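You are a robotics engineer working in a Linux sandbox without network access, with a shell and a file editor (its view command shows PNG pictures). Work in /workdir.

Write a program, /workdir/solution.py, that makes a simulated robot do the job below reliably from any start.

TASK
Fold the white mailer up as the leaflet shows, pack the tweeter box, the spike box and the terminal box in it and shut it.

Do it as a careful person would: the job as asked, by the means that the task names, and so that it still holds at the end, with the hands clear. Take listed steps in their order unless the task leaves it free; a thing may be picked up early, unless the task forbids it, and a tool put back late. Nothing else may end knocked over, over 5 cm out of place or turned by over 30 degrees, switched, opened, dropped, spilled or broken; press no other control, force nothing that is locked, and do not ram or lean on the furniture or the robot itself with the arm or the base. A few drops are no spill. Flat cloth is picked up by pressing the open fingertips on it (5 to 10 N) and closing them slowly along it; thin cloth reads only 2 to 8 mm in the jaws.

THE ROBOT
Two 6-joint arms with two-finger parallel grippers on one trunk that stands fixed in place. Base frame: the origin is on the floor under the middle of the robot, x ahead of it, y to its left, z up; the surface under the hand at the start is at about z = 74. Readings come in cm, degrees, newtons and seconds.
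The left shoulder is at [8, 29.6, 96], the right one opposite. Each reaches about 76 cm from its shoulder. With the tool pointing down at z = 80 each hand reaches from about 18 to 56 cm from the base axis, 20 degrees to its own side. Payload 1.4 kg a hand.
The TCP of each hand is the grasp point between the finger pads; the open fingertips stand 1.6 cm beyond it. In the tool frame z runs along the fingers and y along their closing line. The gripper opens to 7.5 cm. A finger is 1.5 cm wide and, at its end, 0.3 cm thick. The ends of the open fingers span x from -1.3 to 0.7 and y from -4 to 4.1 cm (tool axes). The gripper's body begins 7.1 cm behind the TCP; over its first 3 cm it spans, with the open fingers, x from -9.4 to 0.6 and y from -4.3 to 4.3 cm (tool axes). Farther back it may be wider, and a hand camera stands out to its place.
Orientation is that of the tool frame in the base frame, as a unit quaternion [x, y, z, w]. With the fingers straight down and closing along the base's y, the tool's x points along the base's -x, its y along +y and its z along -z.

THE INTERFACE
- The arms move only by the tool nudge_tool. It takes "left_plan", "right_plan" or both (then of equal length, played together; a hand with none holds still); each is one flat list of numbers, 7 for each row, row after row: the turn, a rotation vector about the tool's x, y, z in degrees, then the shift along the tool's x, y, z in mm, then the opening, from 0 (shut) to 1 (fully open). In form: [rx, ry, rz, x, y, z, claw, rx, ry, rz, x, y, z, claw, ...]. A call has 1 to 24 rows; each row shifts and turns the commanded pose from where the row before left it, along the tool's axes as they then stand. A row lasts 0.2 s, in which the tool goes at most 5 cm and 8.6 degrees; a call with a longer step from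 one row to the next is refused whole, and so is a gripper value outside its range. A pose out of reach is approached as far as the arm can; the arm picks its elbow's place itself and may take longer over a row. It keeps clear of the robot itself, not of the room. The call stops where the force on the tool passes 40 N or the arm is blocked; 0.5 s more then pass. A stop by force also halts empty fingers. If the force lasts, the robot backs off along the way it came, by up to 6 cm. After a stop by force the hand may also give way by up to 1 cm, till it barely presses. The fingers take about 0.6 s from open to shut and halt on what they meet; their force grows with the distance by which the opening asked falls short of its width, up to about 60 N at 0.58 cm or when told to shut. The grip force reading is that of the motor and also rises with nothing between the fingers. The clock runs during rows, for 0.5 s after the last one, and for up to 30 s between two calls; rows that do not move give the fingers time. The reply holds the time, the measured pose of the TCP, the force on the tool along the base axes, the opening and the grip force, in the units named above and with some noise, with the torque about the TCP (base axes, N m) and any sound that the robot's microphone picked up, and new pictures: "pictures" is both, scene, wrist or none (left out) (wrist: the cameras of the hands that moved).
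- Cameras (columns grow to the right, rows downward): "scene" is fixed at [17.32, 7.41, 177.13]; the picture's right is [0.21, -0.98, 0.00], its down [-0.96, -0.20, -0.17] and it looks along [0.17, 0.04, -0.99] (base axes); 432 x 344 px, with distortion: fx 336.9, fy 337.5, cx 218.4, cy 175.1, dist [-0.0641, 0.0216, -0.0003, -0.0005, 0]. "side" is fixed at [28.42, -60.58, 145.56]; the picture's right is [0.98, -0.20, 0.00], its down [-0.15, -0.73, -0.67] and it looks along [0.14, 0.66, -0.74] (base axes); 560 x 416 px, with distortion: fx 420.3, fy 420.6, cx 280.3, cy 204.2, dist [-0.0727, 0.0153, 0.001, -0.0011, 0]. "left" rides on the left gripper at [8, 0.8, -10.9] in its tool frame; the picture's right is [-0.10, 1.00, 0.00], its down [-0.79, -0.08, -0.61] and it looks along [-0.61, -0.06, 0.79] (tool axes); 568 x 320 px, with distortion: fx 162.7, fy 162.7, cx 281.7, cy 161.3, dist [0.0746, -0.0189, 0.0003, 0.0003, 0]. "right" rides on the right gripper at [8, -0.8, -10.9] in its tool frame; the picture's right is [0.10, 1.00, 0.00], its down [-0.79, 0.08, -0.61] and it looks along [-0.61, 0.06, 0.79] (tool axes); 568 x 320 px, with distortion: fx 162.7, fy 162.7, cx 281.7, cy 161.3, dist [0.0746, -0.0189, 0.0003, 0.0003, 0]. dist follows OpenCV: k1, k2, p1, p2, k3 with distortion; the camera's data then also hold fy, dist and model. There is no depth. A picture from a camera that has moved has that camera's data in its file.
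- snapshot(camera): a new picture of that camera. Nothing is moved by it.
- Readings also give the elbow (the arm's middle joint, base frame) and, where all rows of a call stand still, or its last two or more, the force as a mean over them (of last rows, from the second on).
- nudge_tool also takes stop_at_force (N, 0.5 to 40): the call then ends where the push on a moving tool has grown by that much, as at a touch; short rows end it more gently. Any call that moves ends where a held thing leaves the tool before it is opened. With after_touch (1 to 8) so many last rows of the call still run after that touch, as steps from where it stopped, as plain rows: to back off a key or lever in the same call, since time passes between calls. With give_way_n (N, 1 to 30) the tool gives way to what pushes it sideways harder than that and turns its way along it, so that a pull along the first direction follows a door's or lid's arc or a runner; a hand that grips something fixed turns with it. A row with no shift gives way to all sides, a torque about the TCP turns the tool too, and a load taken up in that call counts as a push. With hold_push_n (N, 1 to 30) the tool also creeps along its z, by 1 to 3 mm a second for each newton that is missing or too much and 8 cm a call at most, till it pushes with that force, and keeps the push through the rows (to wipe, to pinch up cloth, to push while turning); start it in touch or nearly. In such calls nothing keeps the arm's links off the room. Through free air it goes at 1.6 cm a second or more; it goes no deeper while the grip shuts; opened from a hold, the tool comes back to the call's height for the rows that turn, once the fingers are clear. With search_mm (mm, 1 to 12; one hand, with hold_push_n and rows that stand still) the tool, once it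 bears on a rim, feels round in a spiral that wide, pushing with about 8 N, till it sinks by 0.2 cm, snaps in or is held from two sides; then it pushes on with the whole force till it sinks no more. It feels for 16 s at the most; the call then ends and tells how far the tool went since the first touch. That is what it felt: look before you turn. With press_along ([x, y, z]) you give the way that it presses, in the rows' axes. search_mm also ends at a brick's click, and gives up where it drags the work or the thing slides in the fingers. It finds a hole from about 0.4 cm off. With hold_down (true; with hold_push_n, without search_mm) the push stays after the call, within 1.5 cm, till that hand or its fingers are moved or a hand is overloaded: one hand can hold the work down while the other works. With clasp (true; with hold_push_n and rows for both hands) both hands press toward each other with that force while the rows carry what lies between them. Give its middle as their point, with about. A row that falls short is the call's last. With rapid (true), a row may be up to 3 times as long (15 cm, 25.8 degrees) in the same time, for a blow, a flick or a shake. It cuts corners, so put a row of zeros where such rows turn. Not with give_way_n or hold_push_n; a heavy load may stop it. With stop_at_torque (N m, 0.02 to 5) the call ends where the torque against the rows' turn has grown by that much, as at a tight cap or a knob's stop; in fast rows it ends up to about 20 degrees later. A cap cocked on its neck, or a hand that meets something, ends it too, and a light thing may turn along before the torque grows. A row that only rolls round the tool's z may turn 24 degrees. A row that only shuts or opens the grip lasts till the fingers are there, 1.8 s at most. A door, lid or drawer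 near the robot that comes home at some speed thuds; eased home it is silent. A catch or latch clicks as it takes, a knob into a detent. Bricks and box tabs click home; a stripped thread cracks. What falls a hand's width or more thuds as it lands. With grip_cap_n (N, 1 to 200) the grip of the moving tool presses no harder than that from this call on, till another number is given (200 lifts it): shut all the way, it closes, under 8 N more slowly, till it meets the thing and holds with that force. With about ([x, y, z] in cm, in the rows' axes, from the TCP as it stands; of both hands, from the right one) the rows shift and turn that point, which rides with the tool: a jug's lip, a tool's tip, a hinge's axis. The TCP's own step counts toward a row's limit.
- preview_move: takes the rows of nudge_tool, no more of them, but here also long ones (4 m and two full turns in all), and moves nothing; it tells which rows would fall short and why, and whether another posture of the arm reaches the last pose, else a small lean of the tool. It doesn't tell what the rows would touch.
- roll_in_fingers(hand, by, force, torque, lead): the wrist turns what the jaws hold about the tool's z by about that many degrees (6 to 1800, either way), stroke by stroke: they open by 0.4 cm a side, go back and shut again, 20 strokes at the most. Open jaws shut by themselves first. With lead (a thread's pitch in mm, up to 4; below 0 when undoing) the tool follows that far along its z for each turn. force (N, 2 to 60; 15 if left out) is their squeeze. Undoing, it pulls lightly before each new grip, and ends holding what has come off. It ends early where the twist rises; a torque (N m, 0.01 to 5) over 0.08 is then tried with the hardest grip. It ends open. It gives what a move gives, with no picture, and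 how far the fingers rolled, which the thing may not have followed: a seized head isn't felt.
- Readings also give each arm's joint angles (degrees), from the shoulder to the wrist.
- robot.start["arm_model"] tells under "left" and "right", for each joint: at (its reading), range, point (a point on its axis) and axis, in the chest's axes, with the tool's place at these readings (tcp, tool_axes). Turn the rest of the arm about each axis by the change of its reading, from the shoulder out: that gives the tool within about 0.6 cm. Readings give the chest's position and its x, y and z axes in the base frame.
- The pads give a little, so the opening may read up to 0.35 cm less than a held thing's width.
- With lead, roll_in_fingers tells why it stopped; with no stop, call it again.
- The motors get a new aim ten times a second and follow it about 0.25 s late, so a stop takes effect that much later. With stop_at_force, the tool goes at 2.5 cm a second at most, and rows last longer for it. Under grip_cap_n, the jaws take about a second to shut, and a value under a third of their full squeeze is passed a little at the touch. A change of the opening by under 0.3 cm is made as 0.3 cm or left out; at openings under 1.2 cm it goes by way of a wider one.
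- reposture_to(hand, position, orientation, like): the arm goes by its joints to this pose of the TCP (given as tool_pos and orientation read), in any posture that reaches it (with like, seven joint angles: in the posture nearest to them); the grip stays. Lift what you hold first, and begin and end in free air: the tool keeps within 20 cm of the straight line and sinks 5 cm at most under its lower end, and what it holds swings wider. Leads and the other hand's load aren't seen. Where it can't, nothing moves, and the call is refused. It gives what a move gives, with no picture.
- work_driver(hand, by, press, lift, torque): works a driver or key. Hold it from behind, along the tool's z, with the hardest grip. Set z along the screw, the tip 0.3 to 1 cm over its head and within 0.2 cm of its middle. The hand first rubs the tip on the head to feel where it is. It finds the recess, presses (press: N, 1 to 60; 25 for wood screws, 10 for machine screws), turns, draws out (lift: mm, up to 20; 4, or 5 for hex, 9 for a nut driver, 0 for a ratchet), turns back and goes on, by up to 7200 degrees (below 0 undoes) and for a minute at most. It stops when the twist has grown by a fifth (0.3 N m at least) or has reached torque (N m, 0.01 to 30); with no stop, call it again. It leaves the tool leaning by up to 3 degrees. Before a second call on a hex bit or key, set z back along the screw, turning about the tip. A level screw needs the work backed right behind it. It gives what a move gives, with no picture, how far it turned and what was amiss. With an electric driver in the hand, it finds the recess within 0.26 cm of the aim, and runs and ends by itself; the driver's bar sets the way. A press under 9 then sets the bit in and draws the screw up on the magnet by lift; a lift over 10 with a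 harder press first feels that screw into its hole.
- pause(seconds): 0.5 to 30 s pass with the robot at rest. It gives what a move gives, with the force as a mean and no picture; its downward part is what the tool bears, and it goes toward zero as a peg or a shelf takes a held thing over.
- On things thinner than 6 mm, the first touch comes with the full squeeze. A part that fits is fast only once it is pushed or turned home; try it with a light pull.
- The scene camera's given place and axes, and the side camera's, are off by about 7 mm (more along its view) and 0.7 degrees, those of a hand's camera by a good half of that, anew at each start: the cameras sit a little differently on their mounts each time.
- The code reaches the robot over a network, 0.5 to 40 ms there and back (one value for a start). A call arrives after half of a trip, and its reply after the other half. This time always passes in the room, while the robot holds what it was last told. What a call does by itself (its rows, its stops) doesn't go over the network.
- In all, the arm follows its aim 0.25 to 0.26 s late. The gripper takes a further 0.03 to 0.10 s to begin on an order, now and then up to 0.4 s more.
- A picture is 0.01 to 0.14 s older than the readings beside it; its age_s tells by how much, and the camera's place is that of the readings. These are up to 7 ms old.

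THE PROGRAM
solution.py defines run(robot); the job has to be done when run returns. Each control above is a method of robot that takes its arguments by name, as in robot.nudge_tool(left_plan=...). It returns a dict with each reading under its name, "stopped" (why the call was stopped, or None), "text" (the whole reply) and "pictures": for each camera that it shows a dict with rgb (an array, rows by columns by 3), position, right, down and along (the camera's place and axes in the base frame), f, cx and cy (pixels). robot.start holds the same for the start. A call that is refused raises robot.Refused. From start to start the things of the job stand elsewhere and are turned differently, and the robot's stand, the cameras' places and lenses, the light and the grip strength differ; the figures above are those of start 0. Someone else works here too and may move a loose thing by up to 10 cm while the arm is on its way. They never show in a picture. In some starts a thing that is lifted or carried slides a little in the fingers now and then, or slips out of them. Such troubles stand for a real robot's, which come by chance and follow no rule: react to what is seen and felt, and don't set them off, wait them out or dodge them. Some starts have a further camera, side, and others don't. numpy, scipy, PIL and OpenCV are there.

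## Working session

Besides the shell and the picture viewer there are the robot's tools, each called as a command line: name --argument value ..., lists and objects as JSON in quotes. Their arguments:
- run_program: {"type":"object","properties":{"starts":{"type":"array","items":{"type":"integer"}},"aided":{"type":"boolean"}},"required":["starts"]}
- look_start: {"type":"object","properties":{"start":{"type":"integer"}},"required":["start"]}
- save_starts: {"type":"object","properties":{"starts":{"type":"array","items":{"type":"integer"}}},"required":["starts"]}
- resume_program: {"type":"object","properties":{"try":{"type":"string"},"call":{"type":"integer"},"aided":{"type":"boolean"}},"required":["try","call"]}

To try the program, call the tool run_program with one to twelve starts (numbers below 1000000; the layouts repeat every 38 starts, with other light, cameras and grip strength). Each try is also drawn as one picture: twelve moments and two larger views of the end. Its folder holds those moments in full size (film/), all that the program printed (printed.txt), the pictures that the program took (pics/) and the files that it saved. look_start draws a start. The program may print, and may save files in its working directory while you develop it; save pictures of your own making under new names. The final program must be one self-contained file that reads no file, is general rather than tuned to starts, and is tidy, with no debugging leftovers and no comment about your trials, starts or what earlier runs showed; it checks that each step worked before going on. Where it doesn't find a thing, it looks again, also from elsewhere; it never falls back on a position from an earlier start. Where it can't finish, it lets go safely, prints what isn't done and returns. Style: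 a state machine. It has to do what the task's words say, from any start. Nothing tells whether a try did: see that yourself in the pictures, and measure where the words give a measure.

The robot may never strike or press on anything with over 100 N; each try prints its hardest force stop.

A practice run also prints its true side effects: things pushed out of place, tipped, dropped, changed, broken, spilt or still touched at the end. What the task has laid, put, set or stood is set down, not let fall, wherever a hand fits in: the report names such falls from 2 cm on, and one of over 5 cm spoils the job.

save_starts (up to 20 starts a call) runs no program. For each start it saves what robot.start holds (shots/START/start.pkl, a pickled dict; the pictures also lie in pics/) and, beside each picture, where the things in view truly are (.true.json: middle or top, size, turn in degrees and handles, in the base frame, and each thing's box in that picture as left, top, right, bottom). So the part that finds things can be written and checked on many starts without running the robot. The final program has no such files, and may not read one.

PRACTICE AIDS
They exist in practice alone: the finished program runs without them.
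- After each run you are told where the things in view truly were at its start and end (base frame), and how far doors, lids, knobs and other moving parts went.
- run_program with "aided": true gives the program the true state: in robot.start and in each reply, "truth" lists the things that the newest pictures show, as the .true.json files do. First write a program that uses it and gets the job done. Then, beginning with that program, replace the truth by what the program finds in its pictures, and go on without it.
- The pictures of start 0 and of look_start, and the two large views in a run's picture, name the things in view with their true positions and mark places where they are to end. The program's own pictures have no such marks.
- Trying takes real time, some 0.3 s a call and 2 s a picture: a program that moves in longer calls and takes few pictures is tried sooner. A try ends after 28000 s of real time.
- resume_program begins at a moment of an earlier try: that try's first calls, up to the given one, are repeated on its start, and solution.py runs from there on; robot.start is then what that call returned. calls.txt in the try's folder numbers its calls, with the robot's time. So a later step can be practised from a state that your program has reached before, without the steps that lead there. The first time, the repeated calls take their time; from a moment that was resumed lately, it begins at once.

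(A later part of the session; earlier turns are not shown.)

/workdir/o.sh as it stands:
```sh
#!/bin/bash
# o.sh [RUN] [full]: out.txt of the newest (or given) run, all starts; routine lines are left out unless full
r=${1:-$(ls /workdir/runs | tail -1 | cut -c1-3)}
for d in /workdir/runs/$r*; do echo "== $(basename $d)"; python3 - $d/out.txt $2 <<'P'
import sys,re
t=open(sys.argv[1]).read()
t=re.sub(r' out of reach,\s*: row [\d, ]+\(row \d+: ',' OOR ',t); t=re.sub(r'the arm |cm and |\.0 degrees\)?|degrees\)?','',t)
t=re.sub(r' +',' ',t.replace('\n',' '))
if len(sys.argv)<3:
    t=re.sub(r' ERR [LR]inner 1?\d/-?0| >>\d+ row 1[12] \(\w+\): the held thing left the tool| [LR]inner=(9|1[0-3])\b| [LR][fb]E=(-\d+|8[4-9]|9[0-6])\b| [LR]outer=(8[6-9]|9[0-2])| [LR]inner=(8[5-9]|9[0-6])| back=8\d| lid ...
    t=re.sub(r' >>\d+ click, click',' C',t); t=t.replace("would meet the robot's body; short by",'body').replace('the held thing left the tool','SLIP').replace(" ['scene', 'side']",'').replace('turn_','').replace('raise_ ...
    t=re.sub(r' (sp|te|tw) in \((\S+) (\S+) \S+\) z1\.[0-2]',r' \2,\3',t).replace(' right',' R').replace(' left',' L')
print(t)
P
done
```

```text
start 3: the program ran to its end; ended at 911 s after 548 calls; force stops 0; side effects: none; picture: runs/103_start3/film.png
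truly, at the start (base frame, cm): white mailer middle [39.0, 14.9, 74.1], turned -106.0 degrees; tweeter box middle [27.6, 41.9, 74.9], turned 126.0 degrees; white mailer inside top [39.3, 14.8, 74.3], turned -106.0 degrees; spike box middle [36.6, -21.0, 74.8], turned 128.0 degrees; terminal box middle [54.6, -13.6, 74.8], turned 136.0 degrees; white mailer right inner wall middle [32.7, -6.1, 74.1], turned to 0.0 degrees (shut 90.0, open 0.0); white mailer front wall middle [29.8, 17.6, 74.1], turned to -0.0 degrees (shut 90.0, open 0.0); white mailer right wall top middle [33.9, -2.4, 74.1], turned to 0.0 degrees (shut 90.0, open 0.0); white mailer left front ear middle [33.5, 29.7, 74.1], turned to -0.0 degrees (shut 90.0, open 0.0); white mailer right outer wall middle [35.0, 1.4, 74.1], turned to -0.0 degrees (shut 90.0, open 0.0); white mailer left outer wall middle [42.9, 28.3, 74.1], turned to -0.0 degrees (shut 90.0, open 0.0); white mailer left wall top middle [44.1, 32.1, 74.1], turned to 0.0 degrees (shut 90.0, open 0.0); white mailer right back ear middle [44.4, 0.1, 74.1], turned to 0.0 degrees (shut 90.0, open 0.0); white mailer right front ear middle [26.3, 5.4, 74.1], turned to -0.0 degrees (shut 90.0, open 0.0); white mailer left inner wall middle [45.2, 35.9, 74.1], turned to 0.0 degrees (shut 90.0, open 0.0); white mailer back wall middle [48.1, 12.2, 74.1], turned to -0.0 degrees (shut 90.0, open 0.0)
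truly, at the end (base frame, cm): white mailer left wall top middle [40.9, 10.8, 81.5], turned to 78.7 degrees (shut 90.0, open 0.0); white mailer right wall top middle [40.7, -9.3, 81.5], turned to 85.8 degrees (shut 90.0, open 0.0); white mailer left outer wall middle [40.9, 11.1, 77.8], turned to 89.7 degrees (shut 90.0, open 0.0); white mailer left inner wall middle [40.9, 10.4, 78.0], turned to 100.7 degrees (shut 90.0, open 0.0); white mailer left lid wing middle [41.0, 9.8, 78.5], turned to 92.1 degrees (shut 90.0, open 0.0); white mailer right outer wall middle [40.7, -9.6, 77.8], turned to 89.6 degrees (shut 90.0, open 0.0); white mailer right inner wall middle [40.7, -8.9, 77.9], turned to 93.6 degrees (shut 90.0, open 0.0); white mailer right lid wing middle [40.9, -8.3, 78.5], turned to 93.1 degrees (shut 90.0, open 0.0); red lead middle [36.4, -48.0, 74.3]; red plug middle [48.9, -45.5, 74.7], turned -90.0 degrees; white mailer lid middle [40.8, 0.7, 81.2], turned to 91.3 degrees (shut 90.0, open 0.0); red plug middle [48.9, -50.3, 74.7], turned -90.0 degrees; white mailer front wall middle [34.9, 0.8, 77.8], turned to 89.3 degrees (shut 90.0, open 0.0); white mailer back wall middle [46.6, 0.7, 77.8], turned to 91.0 degrees (shut 90.0, open 0.0); test amplifier middle [63.5, -50.5, 77.7], turned -90.0 degrees
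truly, parts that move: white mailer right inner wall turns from 90 (shut) to 0 (open) degrees: 0 at the start, 0 to 131.8 on the way, 93.6 at the end; white mailer front wall turns from 90 (shut) to 0 (open) degrees: -0 at the start, -0 to 149.1 on the way, 89.3 at the end; white mailer right wall top turns from 90 (shut) to 0 (open) degrees: 0 at the start, -0.8 to 87.5 on the way, 85.8 at the end; white mailer left front ear turns from 90 (shut) to 0 (open) degrees: -0 at the start, -35.1 to 153.6 on the way, 89.5 at the end; white mailer right outer wall turns from 90 (shut) to 0 (open) degrees: -0 at the start, -0 to 90.4 on the way, 89.6 at the end; white mailer left outer wall turns from 90 (shut) to 0 (open) degrees: -0 at the start, -0 to 90.4 on the way, 89.7 at the end; white mailer left wall top turns from 90 (shut) to 0 (open) degrees: 0 at the start, -0.7 to 80.5 on the way, 78.7 at the end; white mailer right back ear turns from 90 (shut) to 0 (open) degrees: 0 at the start, -71.3 to 156.1 on the way, 89.5 at the end
DONE

start 6: the program ran to its end; ended at 965 s after 593 calls; force stops 0; side effects: none; picture: runs/103_start6/film.png
truly, at the start (base frame, cm): white mailer middle [47.6, 3.4, 74.1], turned -144.0 degrees; tweeter box middle [55.4, 42.3, 74.9], turned -30.0 degrees; white mailer inside top [47.8, 3.1, 74.3], turned -144.0 degrees; spike box middle [27.2, -27.5, 74.8], turned 19.0 degrees; terminal box middle [49.4, -36.3, 74.8], turned -52.0 degrees; white mailer right inner wall middle [29.8, -9.4, 74.1], turned to 0.0 degrees (shut 90.0, open 0.0); white mailer right back ear middle [42.8, -11.6, 74.1], turned to 0.0 degrees (shut 90.0, open 0.0); white mailer right wall top middle [33.0, -7.1, 74.1], turned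 to 0.0 degrees (shut 90.0, open 0.0); white mailer right lid wing middle [49.0, -18.9, 74.1], turned to 0.0 degrees (shut 90.0, open 0.0); white mailer right outer wall middle [36.2, -4.8, 74.1], turned to -0.0 degrees (shut 90.0, open 0.0); white mailer right front ear middle [31.8, 3.7, 74.1], turned to -0.0 degrees (shut 90.0, open 0.0); white mailer front wall middle [42.0, 11.1, 74.1], turned to 0.0 degrees (shut 90.0, open 0.0); white mailer back wall middle [53.2, -4.3, 74.1], turned to -0.0 degrees (shut 90.0, open 0.0); white mailer lid middle [58.6, -11.9, 74.1], turned to -0.0 degrees (shut 90.0, open 0.0); white mailer left front ear middle [52.3, 18.5, 74.1], turned to -0.0 degrees (shut 90.0, open 0.0); white mailer tuck flap middle [63.9, -19.3, 74.1], turned to -0.0 degrees (shut 90.0, open 0.0)
truly, at the end (base frame, cm): white mailer left wall top middle [41.3, 10.2, 81.5], turned to 79.0 degrees (shut 90.0, open 0.0); white mailer right wall top middle [41.3, -9.9, 81.5], turned to 81.0 degrees (shut 90.0, open 0.0); white mailer left outer wall middle [41.3, 10.5, 77.8], turned to 89.7 degrees (shut 90.0, open 0.0); white mailer right outer wall middle [41.3, -10.2, 77.8], turned to 89.7 degrees (shut 90.0, open 0.0); white mailer left inner wall middle [41.3, 9.8, 78.0], turned to 100.4 degrees (shut 90.0, open 0.0); white mailer right inner wall middle [41.3, -9.5, 78.0], turned to 98.4 degrees (shut 90.0, open 0.0); white mailer right lid wing middle [41.5, -8.9, 78.5], turned to 92.1 degrees (shut 90.0, open 0.0); white mailer lid middle [41.4, 0.2, 81.2], turned to 91.4 degrees (shut 90.0, open 0.0); white mailer front wall middle [35.4, 0.2, 77.8], turned to 89.4 degrees (shut 90.0, open 0.0); red lead middle [36.4, -58.0, 74.3]; white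 mailer back wall middle [47.2, 0.2, 77.8], turned to 90.9 degrees (shut 90.0, open 0.0); red plug middle [48.8, -55.6, 74.7], turned -90.0 degrees; red plug middle [48.8, -60.4, 74.7], turned -90.0 degrees
truly, parts that move: white mailer right inner wall turns from 90 (shut) to 0 (open) degrees: 0 at the start, 0 to 130.2 on the way, 98.4 at the end; white mailer right back ear turns from 90 (shut) to 0 (open) degrees: 0 at the start, -73.9 to 159 on the way, 89.5 at the end; white mailer right wall top turns from 90 (shut) to 0 (open) degrees: 0 at the start, -0.6 to 83.4 on the way, 81 at the end; white mailer right lid wing turns from 90 (shut) to 0 (open) degrees: 0 at the start, 0 to 166.3 on the way, 92.1 at the end; white mailer right outer wall turns from 90 (shut) to 0 (open) degrees: -0 at the start, -0.1 to 90.4 on the way, 89.7 at the end; white mailer right front ear turns from 90 (shut) to 0 (open) degrees: -0 at the start, -34 to 157.1 on the way, 89.5 at the end; white mailer front wall turns from 90 (shut) to 0 (open) degrees: 0 at the start, 0 to 148.9 on the way, 89.4 at the end; white mailer back wall turns from 90 (shut) to 0 (open) degrees: -0 at the start, -0 to 160.1 on the way, 90.9 at the end
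DONE

start 8: the program ran to its end; ended at 966 s after 650 calls; force stops 1, the hardest at 40 N; side effects: none; picture: runs/103_start8/film.png
truly, at the start (base frame, cm): white mailer middle [30.8, 13.3, 74.1], turned -109.0 degrees; tweeter box middle [46.8, 32.4, 74.9], turned 55.0 degrees; white mailer inside top [31.2, 13.2, 74.3], turned -109.0 degrees; spike box middle [29.8, -27.5, 74.8], turned 5.0 degrees; terminal box middle [40.5, -11.4, 74.8], turned -29.0 degrees; white mailer left outer wall middle [35.3, 26.6, 74.1], turned to -0.0 degrees (shut 90.0, open 0.0); white mailer right inner wall middle [23.9, -7.5, 74.1], turned to 0.0 degrees (shut 90.0, open 0.0); white mailer right back ear middle [35.7, -1.7, 74.1], turned to 0.0 degrees (shut 90.0, open 0.0); white mailer right wall top middle [25.1, -3.8, 74.1], turned to 0.0 degrees (shut 90.0, open 0.0); white mailer left wall top middle [36.6, 30.3, 74.1], turned to 0.0 degrees (shut 90.0, open 0.0); white mailer left front ear middle [25.9, 28.3, 74.1], turned to -0.0 degrees (shut 90.0, open 0.0); white mailer right outer wall middle [26.4, 0.0, 74.1], turned to -0.0 degrees (shut 90.0, open 0.0); white mailer left back ear middle [43.8, 22.3, 74.1], turned to 0.0 degrees (shut 90.0, open 0.0); white mailer front wall middle [21.8, 16.3, 74.1], turned to -0.0 degrees (shut 90.0, open 0.0); white mailer back wall middle [39.9, 10.2, 74.1], turned to -0.0 degrees (shut 90.0, open 0.0); white mailer left inner wall middle [37.8, 34.1, 74.1], turned to 0.0 degrees (shut 90.0, open 0.0)
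truly, at the end (base frame, cm): white mailer right wall top middle [38.3, -10.3, 81.5], turned to 79.3 degrees (shut 90.0, open 0.0); white mailer left wall top middle [38.1, 9.7, 81.5], turned to 80.4 degrees (shut 90.0, open 0.0); white mailer right outer wall middle [38.3, -10.7, 77.8], turned to 89.7 degrees (shut 90.0, open 0.0); white mailer right inner wall middle [38.3, -9.9, 78.0], turned to 100.1 degrees (shut 90.0, open 0.0); white mailer right lid wing middle [38.5, -9.5, 78.5], turned to 90.7 degrees (shut 90.0, open 0.0); white mailer left outer wall middle [38.1, 10.0, 77.8], turned to 89.7 degrees (shut 90.0, open 0.0); white mailer left inner wall middle [38.1, 9.3, 78.0], turned to 99.0 degrees (shut 90.0, open 0.0); white mailer left lid wing middle [38.2, 8.7, 78.5], turned to 93.1 degrees (shut 90.0, open 0.0); red plug middle [38.9, -50.5, 74.7], turned -90.0 degrees; white mailer lid middle [38.2, -0.3, 81.2], turned to 91.3 degrees (shut 90.0, open 0.0); red lead middle [26.4, -53.0, 74.3]; red plug middle [38.9, -55.3, 74.7], turned -90.0 degrees; white mailer front wall middle [32.3, -0.4, 77.8], turned to 89.3 degrees (shut 90.0, open 0.0); white mailer tuck flap middle [32.6, -0.4, 77.7], turned to 88.4 degrees (shut 90.0, open 0.0); white mailer back wall middle [44.0, -0.2, 77.8], turned to 91.0 degrees (shut 90.0, open 0.0); test amplifier middle [53.5, -55.5, 77.7], turned -90.0 degrees
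truly, parts that move: white mailer left outer wall turns from 90 (shut) to 0 (open) degrees: -0 at the start, -0.1 to 90.4 on the way, 89.7 at the end; white mailer right inner wall turns from 90 (shut) to 0 (open) degrees: 0 at the start, 0 to 132.5 on the way, 100.1 at the end; white mailer right back ear turns from 90 (shut) to 0 (open) degrees: 0 at the start, -75.3 to 159.4 on the way, 89.5 at the end; white mailer right wall top turns from 90 (shut) to 0 (open) degrees: 0 at the start, -0.8 to 80.9 on the way, 79.3 at the end; white mailer left wall top turns from 90 (shut) to 0 (open) degrees: 0 at the start, -0.5 to 82.2 on the way, 80.4 at the end; white mailer left front ear turns from 90 (shut) to 0 (open) degrees: -0 at the start, -47.1 to 159 on the way, 89.5 at the end; white mailer right outer wall turns from 90 (shut) to 0 (open) degrees: -0 at the start, -0.1 to 90.4 on the way, 89.7 at the end; white mailer left back ear turns from 90 (shut) to 0 (open) degrees: 0 at the start, -75.3 to 155.6 on the way, 89.5 at the end
DONE

start 10: the program ran to its end; ended at 916 s after 556 calls; force stops 0; side effects: none; picture: runs/103_start10/film.png
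truly, at the start (base frame, cm): white mailer middle [31.0, 12.4, 74.1], turned -53.0 degrees; tweeter box middle [31.0, 41.2, 74.9], turned -165.0 degrees; white mailer inside top [31.3, 12.7, 74.3], turned -53.0 degrees; spike box middle [45.6, -28.8, 74.8], turned -173.0 degrees; terminal box middle [29.7, -15.5, 74.8], turned 153.0 degrees; white mailer left back ear middle [31.0, 28.2, 74.1], turned to 0.0 degrees (shut 90.0, open 0.0); white mailer left lid wing middle [39.0, 33.3, 74.1], turned to 0.0 degrees (shut 90.0, open 0.0); white mailer back wall middle [38.6, 18.2, 74.1], turned to -0.0 degrees (shut 90.0, open 0.0); white mailer lid middle [46.2, 23.8, 74.1], turned to -0.0 degrees (shut 90.0, open 0.0); white mailer left outer wall middle [22.6, 23.6, 74.1], turned to -0.0 degrees (shut 90.0, open 0.0); white mailer left wall top middle [20.2, 26.8, 74.1], turned to 0.0 degrees (shut 90.0, open 0.0); white mailer right front ear middle [31.0, -3.3, 74.1], turned to -0.0 degrees (shut 90.0, open 0.0); white mailer left inner wall middle [17.9, 30.0, 74.1], turned to 0.0 degrees (shut 90.0, open 0.0); white mailer tuck flap middle [53.4, 29.2, 74.1], turned to -0.0 degrees (shut 90.0, open 0.0); white mailer front wall middle [23.4, 6.7, 74.1], turned to -0.0 degrees (shut 90.0, open 0.0); white mailer left front ear middle [15.9, 16.9, 74.1], turned to -0.0 degrees (shut 90.0, open 0.0)
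truly, at the end (base frame, cm): white mailer right wall top middle [40.4, -10.1, 81.5], turned to 81.4 degrees (shut 90.0, open 0.0); white mailer left wall top middle [40.2, 10.0, 81.5], turned to 79.5 degrees (shut 90.0, open 0.0); white mailer right outer wall middle [40.5, -10.4, 77.8], turned to 89.7 degrees (shut 90.0, open 0.0); white mailer left outer wall middle [40.1, 10.3, 77.8], turned to 89.7 degrees (shut 90.0, open 0.0); white mailer right inner wall middle [40.4, -9.7, 78.0], turned to 97.9 degrees (shut 90.0, open 0.0); white mailer left inner wall middle [40.2, 9.6, 78.0], turned to 99.8 degrees (shut 90.0, open 0.0); white mailer right lid wing middle [40.6, -9.2, 78.5], turned to 92.0 degrees (shut 90.0, open 0.0); white mailer left lid wing middle [40.3, 9.0, 78.5], turned to 93.3 degrees (shut 90.0, open 0.0); red plug middle [43.8, -50.6, 74.7], turned -90.0 degrees; red lead middle [31.4, -53.0, 74.3]; white mailer lid middle [40.3, 0.0, 81.2], turned to 91.3 degrees (shut 90.0, open 0.0); red plug middle [43.8, -55.4, 74.7], turned -90.0 degrees; white mailer front wall middle [34.4, -0.1, 77.8], turned to 89.4 degrees (shut 90.0, open 0.0); white mailer tuck flap middle [34.7, -0.1, 77.7], turned to 88.3 degrees (shut 90.0, open 0.0); white mailer back wall middle [46.1, 0.0, 77.8], turned to 91.0 degrees (shut 90.0, open 0.0); test amplifier middle [58.5, -55.5, 77.7], turned -90.0 degrees
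truly, parts that move: white mailer left back ear turns from 90 (shut) to 0 (open) degrees: 0 at the start, -71.9 to 152.5 on the way, 89.5 at the end; white mailer left lid wing turns from 90 (shut) to 0 (open) degrees: 0 at the start, 0 to 166.9 on the way, 93.3 at the end; white mailer back wall turns from 90 (shut) to 0 (open) degrees: -0 at the start, -0 to 159.5 on the way, 91 at the end; white mailer lid turns from 90 (shut) to 0 (open) degrees: -0 at the start, -41.8 to 91.4 on the way, 91.3 at the end; white mailer left outer wall turns from 90 (shut) to 0 (open) degrees: -0 at the start, -0 to 90.4 on the way, 89.7 at the end; white mailer left wall top turns from 90 (shut) to 0 (open) degrees: 0 at the start, -0.7 to 81.3 on the way, 79.5 at the end; white mailer right front ear turns from 90 (shut) to 0 (open) degrees: -0 at the start, -26.4 to 156.3 on the way, 89.5 at the end; white mailer left inner wall turns from 90 (shut) to 0 (open) degrees: 0 at the start, -0.1 to 131.1 on the way, 99.8 at the end
DONE

start 11: the program ran to its end; ended at 904 s after 581 calls; force stops 0; side effects: none; picture: runs/103_start11/film.png
truly, at the start (base frame, cm): white mailer middle [27.8, 11.0, 74.1], turned -55.0 degrees; tweeter box middle [40.3, 40.3, 74.9], turned 118.0 degrees; white mailer inside top [28.1, 11.2, 74.3], turned -55.0 degrees; spike box middle [31.3, -30.4, 74.8], turned 115.0 degrees; terminal box middle [52.8, -20.7, 74.8], turned -131.0 degrees; white mailer right front ear middle [27.2, -4.8, 74.1], turned to -0.0 degrees (shut 90.0, open 0.0); white mailer right inner wall middle [40.3, -7.0, 74.1], turned to 0.0 degrees (shut 90.0, open 0.0); white mailer right wall top middle [38.0, -3.8, 74.1], turned to 0.0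 degrees (shut 90.0, open 0.0); white mailer right outer wall middle [35.8, -0.5, 74.1], turned to -0.0 degrees (shut 90.0, open 0.0); white mailer back wall middle [35.7, 16.4, 74.1], turned to -0.0 degrees (shut 90.0, open 0.0); white mailer left back ear middle [28.4, 26.7, 74.1], turned to 0.0 degrees (shut 90.0, open 0.0); white mailer left outer wall middle [19.8, 22.5, 74.1], turned to -0.0 degrees (shut 90.0, open 0.0); white mailer left wall top middle [17.6, 25.8, 74.1], turned to 0.0 degrees (shut 90.0, open 0.0); white mailer front wall middle [20.0, 5.6, 74.1], turned to 0.0 degrees (shut 90.0, open 0.0); white mailer lid middle [43.4, 21.8, 74.1], turned to -0.0 degrees (shut 90.0, open 0.0); white mailer left front ear middle [12.9, 16.0, 74.1], turned to -0.0 degrees (shut 90.0, open 0.0)
truly, at the end (base frame, cm): white mailer middle [40.3, -0.3, 74.1], turned -88.0 degrees; white mailer right wall top middle [40.6, -10.3, 81.5], turned to 79.7 degrees (shut 90.0, open 0.0); white mailer left wall top middle [40.0, 9.8, 81.5], turned to 78.8 degrees (shut 90.0, open 0.0); white mailer right outer wall middle [40.6, -10.6, 77.8], turned to 89.7 degrees (shut 90.0, open 0.0); white mailer left outer wall middle [40.0, 10.1, 77.8], turned to 89.7 degrees (shut 90.0, open 0.0); white mailer right inner wall middle [40.5, -9.9, 78.0], turned to 99.6 degrees (shut 90.0, open 0.0); white mailer right lid wing middle [40.7, -9.3, 78.5], turned to 92.6 degrees (shut 90.0, open 0.0); white mailer left inner wall middle [40.0, 9.4, 78.0], turned to 100.5 degrees (shut 90.0, open 0.0); white mailer left lid wing middle [40.1, 8.8, 78.5], turned to 92.2 degrees (shut 90.0, open 0.0); red plug middle [38.8, -50.6, 74.7], turned -90.0 degrees; white mailer lid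 middle [40.3, -0.3, 81.2], turned to 91.3 degrees (shut 90.0, open 0.0); red lead middle [26.4, -53.0, 74.3]; white mailer front wall middle [34.3, -0.4, 77.8], turned to 89.3 degrees (shut 90.0, open 0.0); red plug middle [38.8, -55.4, 74.7], turned -90.0 degrees; white mailer back wall middle [46.1, -0.1, 77.8], turned to 91.0 degrees (shut 90.0, open 0.0); test amplifier middle [53.5, -55.5, 77.7], turned -90.0 degrees
truly, parts that move: white mailer right front ear turns from 90 (shut) to 0 (open) degrees: -0 at the start, -71.6 to 159.2 on the way, 89.5 at the end; white mailer right inner wall turns from 90 (shut) to 0 (open) degrees: 0 at the start, 0 to 130.9 on the way, 99.6 at the end; white mailer right wall top turns from 90 (shut) to 0 (open) degrees: 0 at the start, -0.7 to 81.4 on the way, 79.7 at the end; white mailer right outer wall turns from 90 (shut) to 0 (open) degrees: -0 at the start, -0 to 90.4 on the way, 89.7 at the end; white mailer back wall turns from 90 (shut) to 0 (open) degrees: -0 at the start, -0 to 159.3 on the way, 91 at the end; white mailer left back ear turns from 90 (shut) to 0 (open) degrees: 0 at the start, -71.2 to 156.6 on the way, 89.5 at the end; white mailer left outer wall turns from 90 (shut) to 0 (open) degrees: -0 at the start, -0.1 to 90.4 on the way, 89.7 at the end; white mailer left wall top turns from 90 (shut) to 0 (open) degrees: 0 at the start, -0.5 to 81.5 on the way, 78.8 at the end
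DONE

start 13: the program ran to its end; ended at 879 s after 542 calls; force stops 0; side effects: none; picture: runs/103_start13/film.png
truly, at the start (base frame, cm): white mailer middle [37.0, -13.2, 74.1], turned -25.0 degrees; tweeter box middle [26.1, 19.5, 74.9], turned 8.0 degrees; white mailer inside top [37.2, -12.9, 74.3], turned -25.0 degrees; spike box middle [39.3, -39.2, 74.8], turned 129.0 degrees; terminal box middle [53.3, -37.5, 74.8], turned -115.0 degrees; white mailer left back ear middle [29.5, 0.6, 74.1], turned to 0.0 degrees (shut 90.0, open 0.0); white mailer left outer wall middle [24.3, -7.4, 74.1], turned to -0.0 degrees (shut 90.0, open 0.0); white mailer left wall top middle [20.7, -5.7, 74.1], turned to 0.0 degrees (shut 90.0, open 0.0); white mailer left lid wing middle [34.1, 9.0, 74.1], turned to 0.0 degrees (shut 90.0, open 0.0); white mailer left inner wall middle [17.1, -4.1, 74.1], turned to 0.0 degrees (shut 90.0, open 0.0); white mailer front wall middle [33.0, -21.9, 74.1], turned to 0.0 degrees (shut 90.0, open 0.0); white mailer back wall middle [41.0, -4.5, 74.1], turned to -0.0 degrees (shut 90.0, open 0.0); white mailer left front ear middle [21.6, -16.5, 74.1], turned to -0.0 degrees (shut 90.0, open 0.0); white mailer lid middle [45.0, 4.0, 74.1], turned to -0.0 degrees (shut 90.0, open 0.0); white mailer right front ear middle [44.6, -27.1, 74.1], turned to -0.0 degrees (shut 90.0, open 0.0); white mailer tuck flap middle [48.7, 12.2, 74.1], turned to -0.0 degrees (shut 90.0, open 0.0)
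truly, at the end (base frame, cm): white mailer left wall top middle [40.8, 10.2, 81.5], turned to 79.3 degrees (shut 90.0, open 0.0); white mailer right wall top middle [40.9, -9.8, 81.5], turned to 78.9 degrees (shut 90.0, open 0.0); white mailer left outer wall middle [40.8, 10.6, 77.8], turned to 89.7 degrees (shut 90.0, open 0.0); white mailer right outer wall middle [40.9, -10.1, 77.8], turned to 89.7 degrees (shut 90.0, open 0.0); white mailer left inner wall middle [40.8, 9.9, 78.0], turned to 100.1 degrees (shut 90.0, open 0.0); white mailer left lid wing middle [40.9, 9.4, 78.5], turned to 91.0 degrees (shut 90.0, open 0.0); white mailer right inner wall middle [40.9, -9.4, 78.0], turned to 100.4 degrees (shut 90.0, open 0.0); white mailer right lid wing middle [41.1, -8.8, 78.5], turned to 92.8 degrees (shut 90.0, open 0.0); white mailer lid middle [40.9, 0.2, 81.2], turned to 91.3 degrees (shut 90.0, open 0.0); white mailer front wall middle [34.9, 0.2, 77.8], turned to 89.3 degrees (shut 90.0, open 0.0); white mailer back wall middle [46.7, 0.3, 77.8], turned to 91.0 degrees (shut 90.0, open 0.0); red plug middle [43.9, -60.5, 74.7], turned -90.0 degrees; red lead middle [31.4, -63.0, 74.3]; red plug middle [43.9, -65.3, 74.7], turned -90.0 degrees
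truly, parts that move: white mailer left back ear turns from 90 (shut) to 0 (open) degrees: 0 at the start, -72.6 to 153.2 on the way, 89.5 at the end; white mailer left outer wall turns from 90 (shut) to 0 (open) degrees: -0 at the start, -0.1 to 90.4 on the way, 89.7 at the end; white mailer left wall top turns from 90 (shut) to 0 (open) degrees: 0 at the start, -0.5 to 82 on the way, 79.3 at the end; white mailer left lid wing turns from 90 (shut) to 0 (open) degrees: 0 at the start, 0 to 168.5 on the way, 91 at the end; white mailer left inner wall turns from 90 (shut) to 0 (open) degrees: 0 at the start, 0 to 131.4 on the way, 100.1 at the end; white mailer front wall turns from 90 (shut) to 0 (open) degrees: 0 at the start, 0 to 149.2 on the way, 89.3 at the end; white mailer back wall turns from 90 (shut) to 0 (open) degrees: -0 at the start, -0 to 159.7 on the way, 91 at the end; white mailer left front ear turns from 90 (shut) to 0 (open) degrees: -0 at the start, -35.4 to 154.1 on the way, 89.5 at the end
DONE

start 14: the program ran to its end; ended at 904 s after 583 calls; force stops 0; side effects: none; picture: runs/103_start14/film.png
truly, at the start (base frame, cm): white mailer middle [42.2, 1.9, 74.1], turned -70.0 degrees; tweeter box middle [34.3, 32.0, 74.9], turned -23.0 degrees; white mailer inside top [42.6, 2.0, 74.3], turned -70.0 degrees; spike box middle [45.5, -31.3, 74.8], turned 64.0 degrees; terminal box middle [64.6, -27.3, 74.8], turned 140.0 degrees; white mailer left front ear middle [29.0, 10.5, 74.1], turned to -0.0 degrees (shut 90.0, open 0.0); white mailer right front ear middle [37.7, -13.2, 74.1], turned to -0.0 degrees (shut 90.0, open 0.0); white mailer left outer wall middle [37.4, 15.0, 74.1], turned to -0.0 degrees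 (shut 90.0, open 0.0); white mailer left wall top middle [36.1, 18.8, 74.1], turned to 0.0 degrees (shut 90.0, open 0.0); white mailer front wall middle [33.3, -1.4, 74.1], turned to -0.0 degrees (shut 90.0, open 0.0); white mailer right outer wall middle [47.0, -11.3, 74.1], turned to -0.0 degrees (shut 90.0, open 0.0); white mailer right wall top middle [48.4, -15.1, 74.1], turned to 0.0 degrees (shut 90.0, open 0.0); white mailer left inner wall middle [34.7, 22.4, 74.1], turned to 0.0 degrees (shut 90.0, open 0.0); white mailer right inner wall middle [49.7, -18.7, 74.1], turned to 0.0 degrees (shut 90.0, open 0.0); white mailer left back ear middle [46.7, 17.0, 74.1], turned to 0.0 degrees (shut 90.0, open 0.0); white mailer back wall middle [51.2, 5.1, 74.1], turned to -0.0 degrees (shut 90.0, open 0.0)
truly, at the end (base frame, cm): white mailer left wall top middle [39.8, 10.4, 81.5], turned to 78.9 degrees (shut 90.0, open 0.0); white mailer right wall top middle [39.8, -9.6, 81.5], turned to 77.9 degrees (shut 90.0, open 0.0); white mailer left outer wall middle [39.8, 10.7, 77.8], turned to 89.7 degrees (shut 90.0, open 0.0); white mailer left inner wall middle [39.8, 10.0, 78.0], turned to 100.4 degrees (shut 90.0, open 0.0); white mailer right outer wall middle [39.8, -10.0, 77.8], turned to 89.7 degrees (shut 90.0, open 0.0); white mailer left lid wing middle [39.9, 9.5, 78.5], turned to 91.7 degrees (shut 90.0, open 0.0); white mailer right inner wall middle [39.8, -9.3, 78.0], turned to 101.4 degrees (shut 90.0, open 0.0); white mailer right lid wing middle [40.0, -8.7, 78.5], turned to 92.3 degrees (shut 90.0, open 0.0); white mailer lid middle [39.8, 0.4, 81.2], turned to 91.4 degrees (shut 90.0, open 0.0); white mailer front wall middle [33.8, 0.4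, 77.8], turned to 89.4 degrees (shut 90.0, open 0.0); white mailer back wall middle [45.6, 0.4, 77.8], turned to 90.9 degrees (shut 90.0, open 0.0); red lead middle [41.4, -58.0, 74.3]; red plug middle [53.8, -55.6, 74.7], turned -90.0 degrees; red plug middle [53.8, -60.4, 74.7], turned -90.0 degrees
truly, parts that move: white mailer left front ear turns from 90 (shut) to 0 (open) degrees: -0 at the start, -35.1 to 154.1 on the way, 89.5 at the end; white mailer right front ear turns from 90 (shut) to 0 (open) degrees: -0 at the start, -35.1 to 154.4 on the way, 89.5 at the end; white mailer left outer wall turns from 90 (shut) to 0 (open) degrees: -0 at the start, -0 to 90.4 on the way, 89.7 at the end; white mailer left wall top turns from 90 (shut) to 0 (open) degrees: 0 at the start, -0.4 to 80.5 on the way, 78.9 at the end; white mailer front wall turns from 90 (shut) to 0 (open) degrees: -0 at the start, -0 to 149.1 on the way, 89.4 at the end; white mailer right outer wall turns from 90 (shut) to 0 (open) degrees: -0 at the start, -0 to 90.4 on the way, 89.7 at the end; white mailer right wall top turns from 90 (shut) to 0 (open) degrees: 0 at the start, -0.7 to 80.2 on the way, 77.9 at the end; white mailer left inner wall turns from 90 (shut) to 0 (open) degrees: 0 at the start, 0 to 131.2 on the way, 100.4 at the end
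DONE

start 15: the program ran to its end; ended at 966 s after 635 calls; force stops 0; side effects: none; picture: runs/103_start15/film.png
truly, at the start (base frame, cm): white mailer middle [33.0, 17.3, 74.1], turned -148.0 degrees; tweeter box middle [21.7, 39.7, 74.9], turned 135.0 degrees; white mailer inside top [33.2, 16.9, 74.3], turned -148.0 degrees; spike box middle [30.0, -25.3, 74.8], turned -4.0 degrees; terminal box middle [23.0, -12.7, 74.8], turned -76.0 degrees; white mailer right back ear middle [27.2, 2.6, 74.1], turned to 0.0 degrees (shut 90.0, open 0.0); white mailer right lid wing middle [32.9, -5.1, 74.1], turned to 0.0 degrees (shut 90.0, open 0.0); white mailer right wall top middle [17.7, 7.8, 74.1], turned to 0.0 degrees (shut 90.0, open 0.0); white mailer right outer wall middle [21.1, 9.9, 74.1], turned to -0.0 degrees (shut 90.0, open 0.0); white mailer right inner wall middle [14.4, 5.7, 74.1], turned to 0.0 degrees (shut 90.0, open 0.0); white mailer back wall middle [38.1, 9.1, 74.1], turned to -0.0 degrees (shut 90.0, open 0.0); white mailer front wall middle [28.0, 25.4, 74.1], turned to 0.0 degrees (shut 90.0, open 0.0); white mailer lid middle [43.0, 1.2, 74.1], turned to -0.0 degrees (shut 90.0, open 0.0); white mailer left front ear middle [38.8, 31.9, 74.1], turned to -0.0 degrees (shut 90.0, open 0.0); white mailer tuck flap middle [47.8, -6.5, 74.1], turned to -0.0 degrees (shut 90.0, open 0.0); white mailer right front ear middle [17.3, 18.6, 74.1], turned to -0.0 degrees (shut 90.0, open 0.0)
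truly, at the end (base frame, cm): white mailer left wall top middle [40.4, 10.4, 81.5], turned to 78.9 degrees (shut 90.0, open 0.0); white mailer right wall top middle [40.7, -9.6, 81.5], turned to 78.9 degrees (shut 90.0, open 0.0); white mailer left outer wall middle [40.4, 10.8, 77.8], turned to 89.7 degrees (shut 90.0, open 0.0); white mailer left inner wall middle [40.4, 10.1, 78.0], turned to 100.5 degrees (shut 90.0, open 0.0); white mailer left lid wing middle [40.5, 9.5, 78.5], turned to 92.8 degrees (shut 90.0, open 0.0); red plug middle [38.9, -45.5, 74.7], turned -90.0 degrees; white mailer right outer wall middle [40.7, -9.9, 77.8], turned to 89.7 degrees (shut 90.0, open 0.0); white mailer right inner wall middle [40.7, -9.2, 78.0], turned to 100.4 degrees (shut 90.0, open 0.0); red lead middle [26.4, -48.0, 74.3]; red plug middle [38.9, -50.3, 74.7], turned -90.0 degrees; white mailer lid middle [40.6, 0.4, 81.2], turned to 91.3 degrees (shut 90.0, open 0.0); test amplifier middle [53.5, -50.5, 77.7], turned -90.0 degrees; white mailer front wall middle [34.6, 0.3, 77.8], turned to 89.3 degrees (shut 90.0, open 0.0); mailer leaflet middle [74.5, 15.4, 87.3], turned -89.0 degrees
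truly, parts that move: white mailer right back ear turns from 90 (shut) to 0 (open) degrees: 0 at the start, -75.3 to 157.2 on the way, 89.5 at the end; white mailer right lid wing turns from 90 (shut) to 0 (open) degrees: 0 at the start, 0 to 169 on the way, 91.8 at the end; white mailer right wall top turns from 90 (shut) to 0 (open) degrees: 0 at the start, -0.5 to 80.9 on the way, 78.9 at the end; white mailer right outer wall turns from 90 (shut) to 0 (open) degrees: -0 at the start, -0.1 to 90.4 on the way, 89.7 at the end; white mailer right inner wall turns from 90 (shut) to 0 (open) degrees: 0 at the start, 0 to 132.1 on the way, 100.4 at the end; white mailer back wall turns from 90 (shut) to 0 (open) degrees: -0 at the start, -0 to 160.5 on the way, 91 at the end; white mailer front wall turns from 90 (shut) to 0 (open) degrees: 0 at the start, 0 to 152.5 on the way, 89.3 at the end; white mailer lid turns from 90 (shut) to 0 (open) degrees: -0 at the start, -43 to 91.3 on the way, 91.3 at the end
DONE

start 17: the program ran to its end; ended at 1081 s after 692 calls; force stops 0; side effects: none; picture: runs/103_start17/film.png
truly, at the start (base frame, cm): white mailer middle [33.2, 1.9, 74.1], turned -78.0 degrees; tweeter box middle [45.0, 38.2, 74.9], turned 63.0 degrees; white mailer inside top [33.6, 2.0, 74.3], turned -78.0 degrees; spike box middle [45.6, -16.1, 74.8], turned -76.0 degrees; terminal box middle [48.6, -28.6, 74.8], turned -127.0 degrees; red lead middle [31.4, -53.0, 74.3]; red plug middle [43.8, -50.6, 74.7], turned -90.0 degrees; red plug middle [43.8, -55.4, 74.7], turned -90.0 degrees; white mailer left front ear middle [21.3, 12.2, 74.1], turned to -0.0 degrees (shut 90.0, open 0.0); white mailer left outer wall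 middle [30.2, 15.6, 74.1], turned to -0.0 degrees (shut 90.0, open 0.0); white mailer left wall top middle [29.3, 19.5, 74.1], turned to 0.0 degrees (shut 90.0, open 0.0); white mailer front wall middle [23.9, -0.1, 74.1], turned to -0.0 degrees (shut 90.0, open 0.0); white mailer left inner wall middle [28.5, 23.3, 74.1], turned to 0.0 degrees (shut 90.0, open 0.0); test amplifier middle [58.5, -55.5, 77.7], turned -90.0 degrees; white mailer left back ear middle [39.7, 16.3, 74.1], turned to 0.0 degrees (shut 90.0, open 0.0); white mailer back wall middle [42.5, 4.0, 74.1], turned to 0.0 degrees (shut 90.0, open 0.0)
truly, at the end (base frame, cm): white mailer left wall top middle [40.2, 10.0, 81.5], turned to 78.7 degrees (shut 90.0, open 0.0); white mailer right wall top middle [40.5, -10.1, 81.5], turned to 86.7 degrees (shut 90.0, open 0.0); white mailer left outer wall middle [40.2, 10.3, 77.8], turned to 89.7 degrees (shut 90.0, open 0.0); white mailer right outer wall middle [40.5, -10.4, 77.8], turned to 89.6 degrees (shut 90.0, open 0.0); white mailer left inner wall middle [40.2, 9.6, 78.0], turned to 100.6 degrees (shut 90.0, open 0.0); white mailer left lid wing middle [40.4, 9.1, 78.5], turned to 90.6 degrees (shut 90.0, open 0.0); white mailer right inner wall middle [40.5, -9.7, 77.9], turned to 92.7 degrees (shut 90.0, open 0.0); white mailer right lid wing middle [40.6, -9.1, 78.5], turned to 92.3 degrees (shut 90.0, open 0.0); red plug middle [43.8, -50.6, 74.7], turned -90.0 degrees; red lead middle [31.4, -53.0, 74.3]; white mailer lid middle [40.4, -0.1, 81.2], turned to 91.4 degrees (shut 90.0, open 0.0); red plug middle [43.8, -55.4, 74.7], turned -90.0 degrees; white mailer front wall middle [34.4, -0.1, 77.8], turned to 89.5 degrees (shut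 90.0, open 0.0); white mailer back wall middle [46.2, 0.0, 77.8], turned to 90.9 degrees (shut 90.0, open 0.0); test amplifier middle [58.5, -55.5, 77.7], turned -90.0 degrees
truly, parts that move: white mailer left front ear turns from 90 (shut) to 0 (open) degrees: -0 at the start, -28 to 145.1 on the way, 89.5 at the end; white mailer left outer wall turns from 90 (shut) to 0 (open) degrees: -0 at the start, -0 to 90.4 on the way, 89.7 at the end; white mailer left wall top turns from 90 (shut) to 0 (open) degrees: 0 at the start, -0.3 to 80.9 on the way, 78.7 at the end; white mailer front wall turns from 90 (shut) to 0 (open) degrees: -0 at the start, -0 to 147.4 on the way, 89.5 at the end; white mailer left inner wall turns from 90 (shut) to 0 (open) degrees: 0 at the start, 0 to 132.5 on the way, 100.6 at the end; white mailer left back ear turns from 90 (shut) to 0 (open) degrees: 0 at the start, -68.3 to 146.6 on the way, 89.5 at the end; white mailer back wall turns from 90 (shut) to 0 (open) degrees: 0 at the start, 0 to 158.4 on the way, 90.9 at the end; white mailer right inner wall turns from 90 (shut) to 0 (open) degrees: 0 at the start, -0.1 to 128.1 on the way, 92.7 at the end
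DONE
```

```bash
cd /workdir; ./o.sh 103
```

```text
== 103_start0
#0 survey table 12.5 -38.5 68.5 (36.0 -3.0 0) (26.3 12.9 -56) #85 park spike R (53.0 -32.0 -2) park: the spike box has moved #114 park terminal R (59.0 -32.0 -2) #147 park spike R (31.0 -34.0 -9) #172 blank moved to (36.5 -2.4 1) #189 rfront front=17 #210 rback lid=10 #230 sback #255 sfront #276 slide ERR RbE -30/-39 #293 ears R #321 ears L #350 roll R C #388 roll L C #427 pack spike -5.4,0.4 #455 pack terminal 5.5,0.9 #480 pack tweeter -0.3,0.3 #505 bend_tuck tuck=53 #524 wing L Lwing=94 #539 wing R Rwing=94 #554 shut lid=90 tuck=86 DONE t=885 real 1390 
== 103_start10
#0 survey table 16.5 -39.5 68.5 (40.0 -3.0 0) (30.4 12.3 -53) #74 park spike R (59.0 -33.0 -3) #113 park terminal R (31.0 -35.0 -11) #137 blank moved to (40.7 -2.5 1) #154 rfront front=17 #174 rback lid=8 #194 sback #219 sfront #240 slide #256 ears R back=90 #284 ears L #312 roll R >>334 row 3 (right): SLIP C #354 roll L C #392 pack spike -5.3,0.6 #419 pack terminal 5.7,-0.3 #445 pack tweeter pack: the tweeter box is not in the fingers tw now (31.8 45.9 -75) #465 pack tweeter -0.1,-0.0 #490 bend_tuck tuck=54 #509 wing L Lwing=92 #524 wing R Rwing=92 #539 shut lid=91 tuck=85 DONE t=916 real 1448 
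== 103_start11
#0 survey table 14.5 -38.5 68.5 (36.0 -3.0 0) (27.7 11.1 -55) #77 park spike R (54.0 -33.0 -4) #114 park terminal R (62.0 -25.0 5) #153 park tweeter L (42.0 46.0 24) #177 blank moved to (36.6 -2.8 2) #194 rfront front=14 #215 rback lid=10 #235 sback #261 sfront #282 slide #298 ears R #326 ears L #354 roll R C #392 roll L C #431 pack spike -5.8,0.7 #460 pack terminal 5.1,0.5 #485 pack tweeter -0.2,0.3 #509 bend_tuck tuck=53 #530 wing L Lwing=94 #545 wing R Rwing=95 #560 shut >>565 row 4 (right): SLIP lid=90 tuck=87 DONE t=904 real 1445 
== 103_start13
#0 survey table 16.5 -49.5 58.5 (38.0 -3.0 0) (36.0 -13.2 -25) #74 park spike R (31.0 -43.0 -28) #113 park tweeter L (42.0 46.0 24) #138 blank moved to (38.6 -1.9 2) #155 rfront front=17 #175 rback lid=11 #197 sback #222 sfront #243 slide #259 ears R #287 ears L #315 roll R C #355 roll L >>376 row 1 (left): SLIP >>377 row 5 (left): SLIP C #396 pack spike -5.9,0.1 #423 pack terminal 5.3,0.2 #448 pack tweeter -0.3,-0.3 #474 bend_tuck tuck=53 #493 wing L Lwing=91 #508 wing R Rwing=95 #523 shut >>528 row 3 (right): SLIP lid=91 tuck=85 DONE t=878 real 1388 
== 103_start14
#0 survey table 27.5 -44.5 63.5 (40.0 -3.0 0) (42.1 1.7 -70) #74 park spike R (55.0 -37.0 -8) #116 park tweeter L (42.0 46.0 24) #142 blank moved to (40.4 -0.3 -2) #160 rfront front=19 #181 rback lid=9 #202 sback #228 sfront #250 slide #267 ears R #296 ears L #325 roll R C #369 roll L C #409 pack spike -5.5,0.3 #438 pack terminal >>451 row 7 (right): SLIP pack: stopped in row 7 (right hand): SLIP te now (45.7 -24.0 -9) #464 pack terminal 5.7,0.3 #489 pack tweeter -0.0,0.1 #514 bend_tuck tuck=54 #533 wing L Lwing=94 #548 wing R Rwing=95 #563 shut >>569 row 3 (right): SLIP lid=91 tuck=90 DONE t=904 real 1418 
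== 103_start15
#0 survey table 15.5 -34.5 73.5 (37.0 -3.0 0) (33.2 17.5 -148) #76 park spike R (31.0 -31.0 -2) #129 park terminal R (60.0 -29.0 -179) #169 park tweeter L (29.0 46.0 35) #193 blank >>194 R OOR body 1.9 1 >>196 R OOR body 0.5 0 >>197 R OOR body 0.5 0 >>198 R OOR body 1.0 0 >>199 R OOR body 2.9 1 >>200 R OOR body 3.6 1 moved to (34.6 -0.3 -33) #219 blank moved to (37.9 -2.4 2) #236 rfront front=16 #257 rback lid=7 #278 sback #303 sfront #324 slide #341 ears R ERR LbE -28/-38 #370 ears L #399 roll R C #438 roll L C #473 pack spike -5.5,-0.0 #502 pack terminal 5.5,0.2 #528 pack tweeter pack: the tweeter box has moved #543 pack tweeter -0.1,0.1 #568 bend_tuck tuck=54 #587 wing L Lwing=95 #602 wing R Rwing=93 #617 shut lid=90 tuck=86 DONE t=966 real 1473 
== 103_start17
#0 survey table 16.5 -38.5 68.5 (39.0 -3.0 0) (31.9 2.0 -78) #75 park spike R (59.0 -32.0 -2) #114 park terminal R (31.0 -34.0 -9) park: the terminal box has moved #143 park terminal R (31.0 -34.0 -9) #183 park tweeter L (43.0 46.0 23) #208 blank moved to (39.7 -2.8 2) #225 rfront front=17 #246 rback lid=10 #267 sback #293 sfront #314 slide moved (-0.3 -1.0 1) #330 ears R #358 ears L LfE=83 #386 roll R C Router=22 ERR Router 22/90 #430 roll R #457 press_side R #479 press_side R #506 roll L C #544 pack spike -5.4,0.4 #573 pack terminal 5.6,0.2 #598 pack tweeter -0.3,0.2 #624 bend_tuck tuck=50 #643 wing L Lwing=94 #658 wing R Rwing=98 #674 shut lid=90 tuck=86 DONE t=1081 real 1559 
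== 103_start2
#0 survey table 14.5 -54.5 53.5 (36.0 -3.0 0) (29.3 -2.2 -64) #74 park spike R (43.0 -45.0 -22) #100 draw tweeter >>101 L OOR body 1.2 5 tw MISSEEN None true (24.8 42.1 70) #113 seek tweeter #130 blank moved to (37.1 -2.6 2) #147 rfront front=17 #167 rback lid=6 #187 sback moved (-0.5 0.1 -1) #212 sfront #234 slide #251 ears R #279 ears L #322 park terminal R (30.0 -45.0 -32) #346 roll R C #385 roll L Louter=51 Linner=56 #428 roll L C #454 pack spike -5.9,0.4 #482 pack terminal 5.3,0.7 #507 pack tweeter -0.2,0.5 #532 bend_tuck tuck=54 #551 wing L Lwing=93 #566 wing R Rwing=96 #581 shut >>586 row 1 (right): SLIP lid=91 tuck=85 DONE t=973 real 1496 
== 103_start21
#0 survey table 16.5 -33.5 73.5 (38.0 -3.0 0) (27.5 14.3 -121) #86 park spike R (34.0 -2.0 45) #123 park spike R (61.0 -29.0 1) #160 blank moved to (36.7 -2.8 -14) #190 blank moved to (38.3 -2.3 1) te now (46.7 -25.2 14) #225 park terminal R (35.0 -2.0 44) #269 park terminal L (46.0 47.0 23) #295 rfront front=15 #315 rback lid=11 #336 sback #361 sfront #381 slide moved (-0.2 -0.6 0) #398 ears R ERR LbE -26/-36 #427 ears L #455 roll R C #493 roll L C #531 pack spike -5.9,0.7 #557 pack terminal 5.5,0.6 #583 pack tweeter -0.3,0.0 #609 bend_tuck tuck=55 #628 wing L Lwing=94 #643 wing R Rwing=92 #658 shut >>664 row 4 (right): SLIP lid=91 tuck=85 DONE t=982 real 1512 
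== 103_start3
#0 survey table 21.5 -33.5 74.5 (40.0 -3.0 0) (37.8 15.3 -106) #81 park spike R (60.0 -29.0 1) #121 park terminal L (58.0 40.0 11) #145 blank >>146 R OOR body 1.5 0 moved to (40.4 -2.1 1) #164 rfront front=18 #184 rback lid=10 #205 sback #230 sfront #252 slide #268 ears R ERR LbE -26/-37 #296 ears L #324 roll R C #363 roll L >>383 row 4 (left): SLIP C #402 pack spike -5.7,0.6 #428 pack terminal 5.5,0.1 #455 pack tweeter -0.1,0.4 #480 bend_tuck tuck=52 #500 wing L Lwing=94 #515 wing R Rwing=93 #530 shut lid=91 tuck=85 DONE t=910 real 1449 
== 103_start6
#0 survey table 21.5 -44.5 63.5 (40.0 -3.0 0) (46.8 3.5 -144) #73 park spike R (31.0 -39.0 -20) #110 park terminal R (55.0 -35.0 -6) #135 blank moved to (37.6 2.0 -11) #154 blank moved to (40.5 -2.6 1) #170 rfront front=17 #191 rback lid=7 #211 sback #236 sfront #256 slide moved (0.0 -0.6 0) ERR RbE -29/-39 #273 ears R #301 ears L #329 roll R C #365 roll L C #400 pack spike >>412 row 5 (right): SLIP pack: stopped in row 5 (right hand): SLIP sp now (38.0 -25.9 -2) #426 pack spike pack: the spike box has moved #444 pack spike -5.7,-0.3 #473 pack terminal 5.5,0.3 #499 pack tweeter -0.2,0.6 #524 bend_tuck tuck=54 #543 wing L Lwing=94 #558 wing R Rwing=95 #574 shut >>579 row 3 (right): SLIP lid=90 tuck=86 moved (0.0 0.9 0) DONE t=965 real 1540 
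== 103_start8
#0 survey table 15.5 -39.5 67.5 (37.0 -3.0 0) (31.5 12.9 -109) #74 park spike R (56.0 -33.0 -3) #113 park terminal R (31.0 -35.0 -11) #152 park tweeter L (43.0 46.0 23) #177 blank >>179 row 6 (left): 40 N moved to (35.8 -1.4 -16) #197 blank moved to (37.5 -2.4 1) #214 rfront front=17 #235 rback lid=10 #256 sback #281 sfront #302 slide moved (0.4 -1.1 1) ERR RbE -29/-40 #319 ears R #347 ears L #375 roll R C #414 roll L C #449 pack spike pack: the spike box has moved #478 park terminal R (34.0 -33.0 -6) #505 pack spike -5.8,0.6 #532 pack terminal 5.7,0.2 #558 pack tweeter -0.2,0.4 #583 bend_tuck tuck=54 #602 wing L Lwing=94 #617 wing R Rwing=96 #632 shut lid=91 tuck=85 DONE t=966 real 1478 
```

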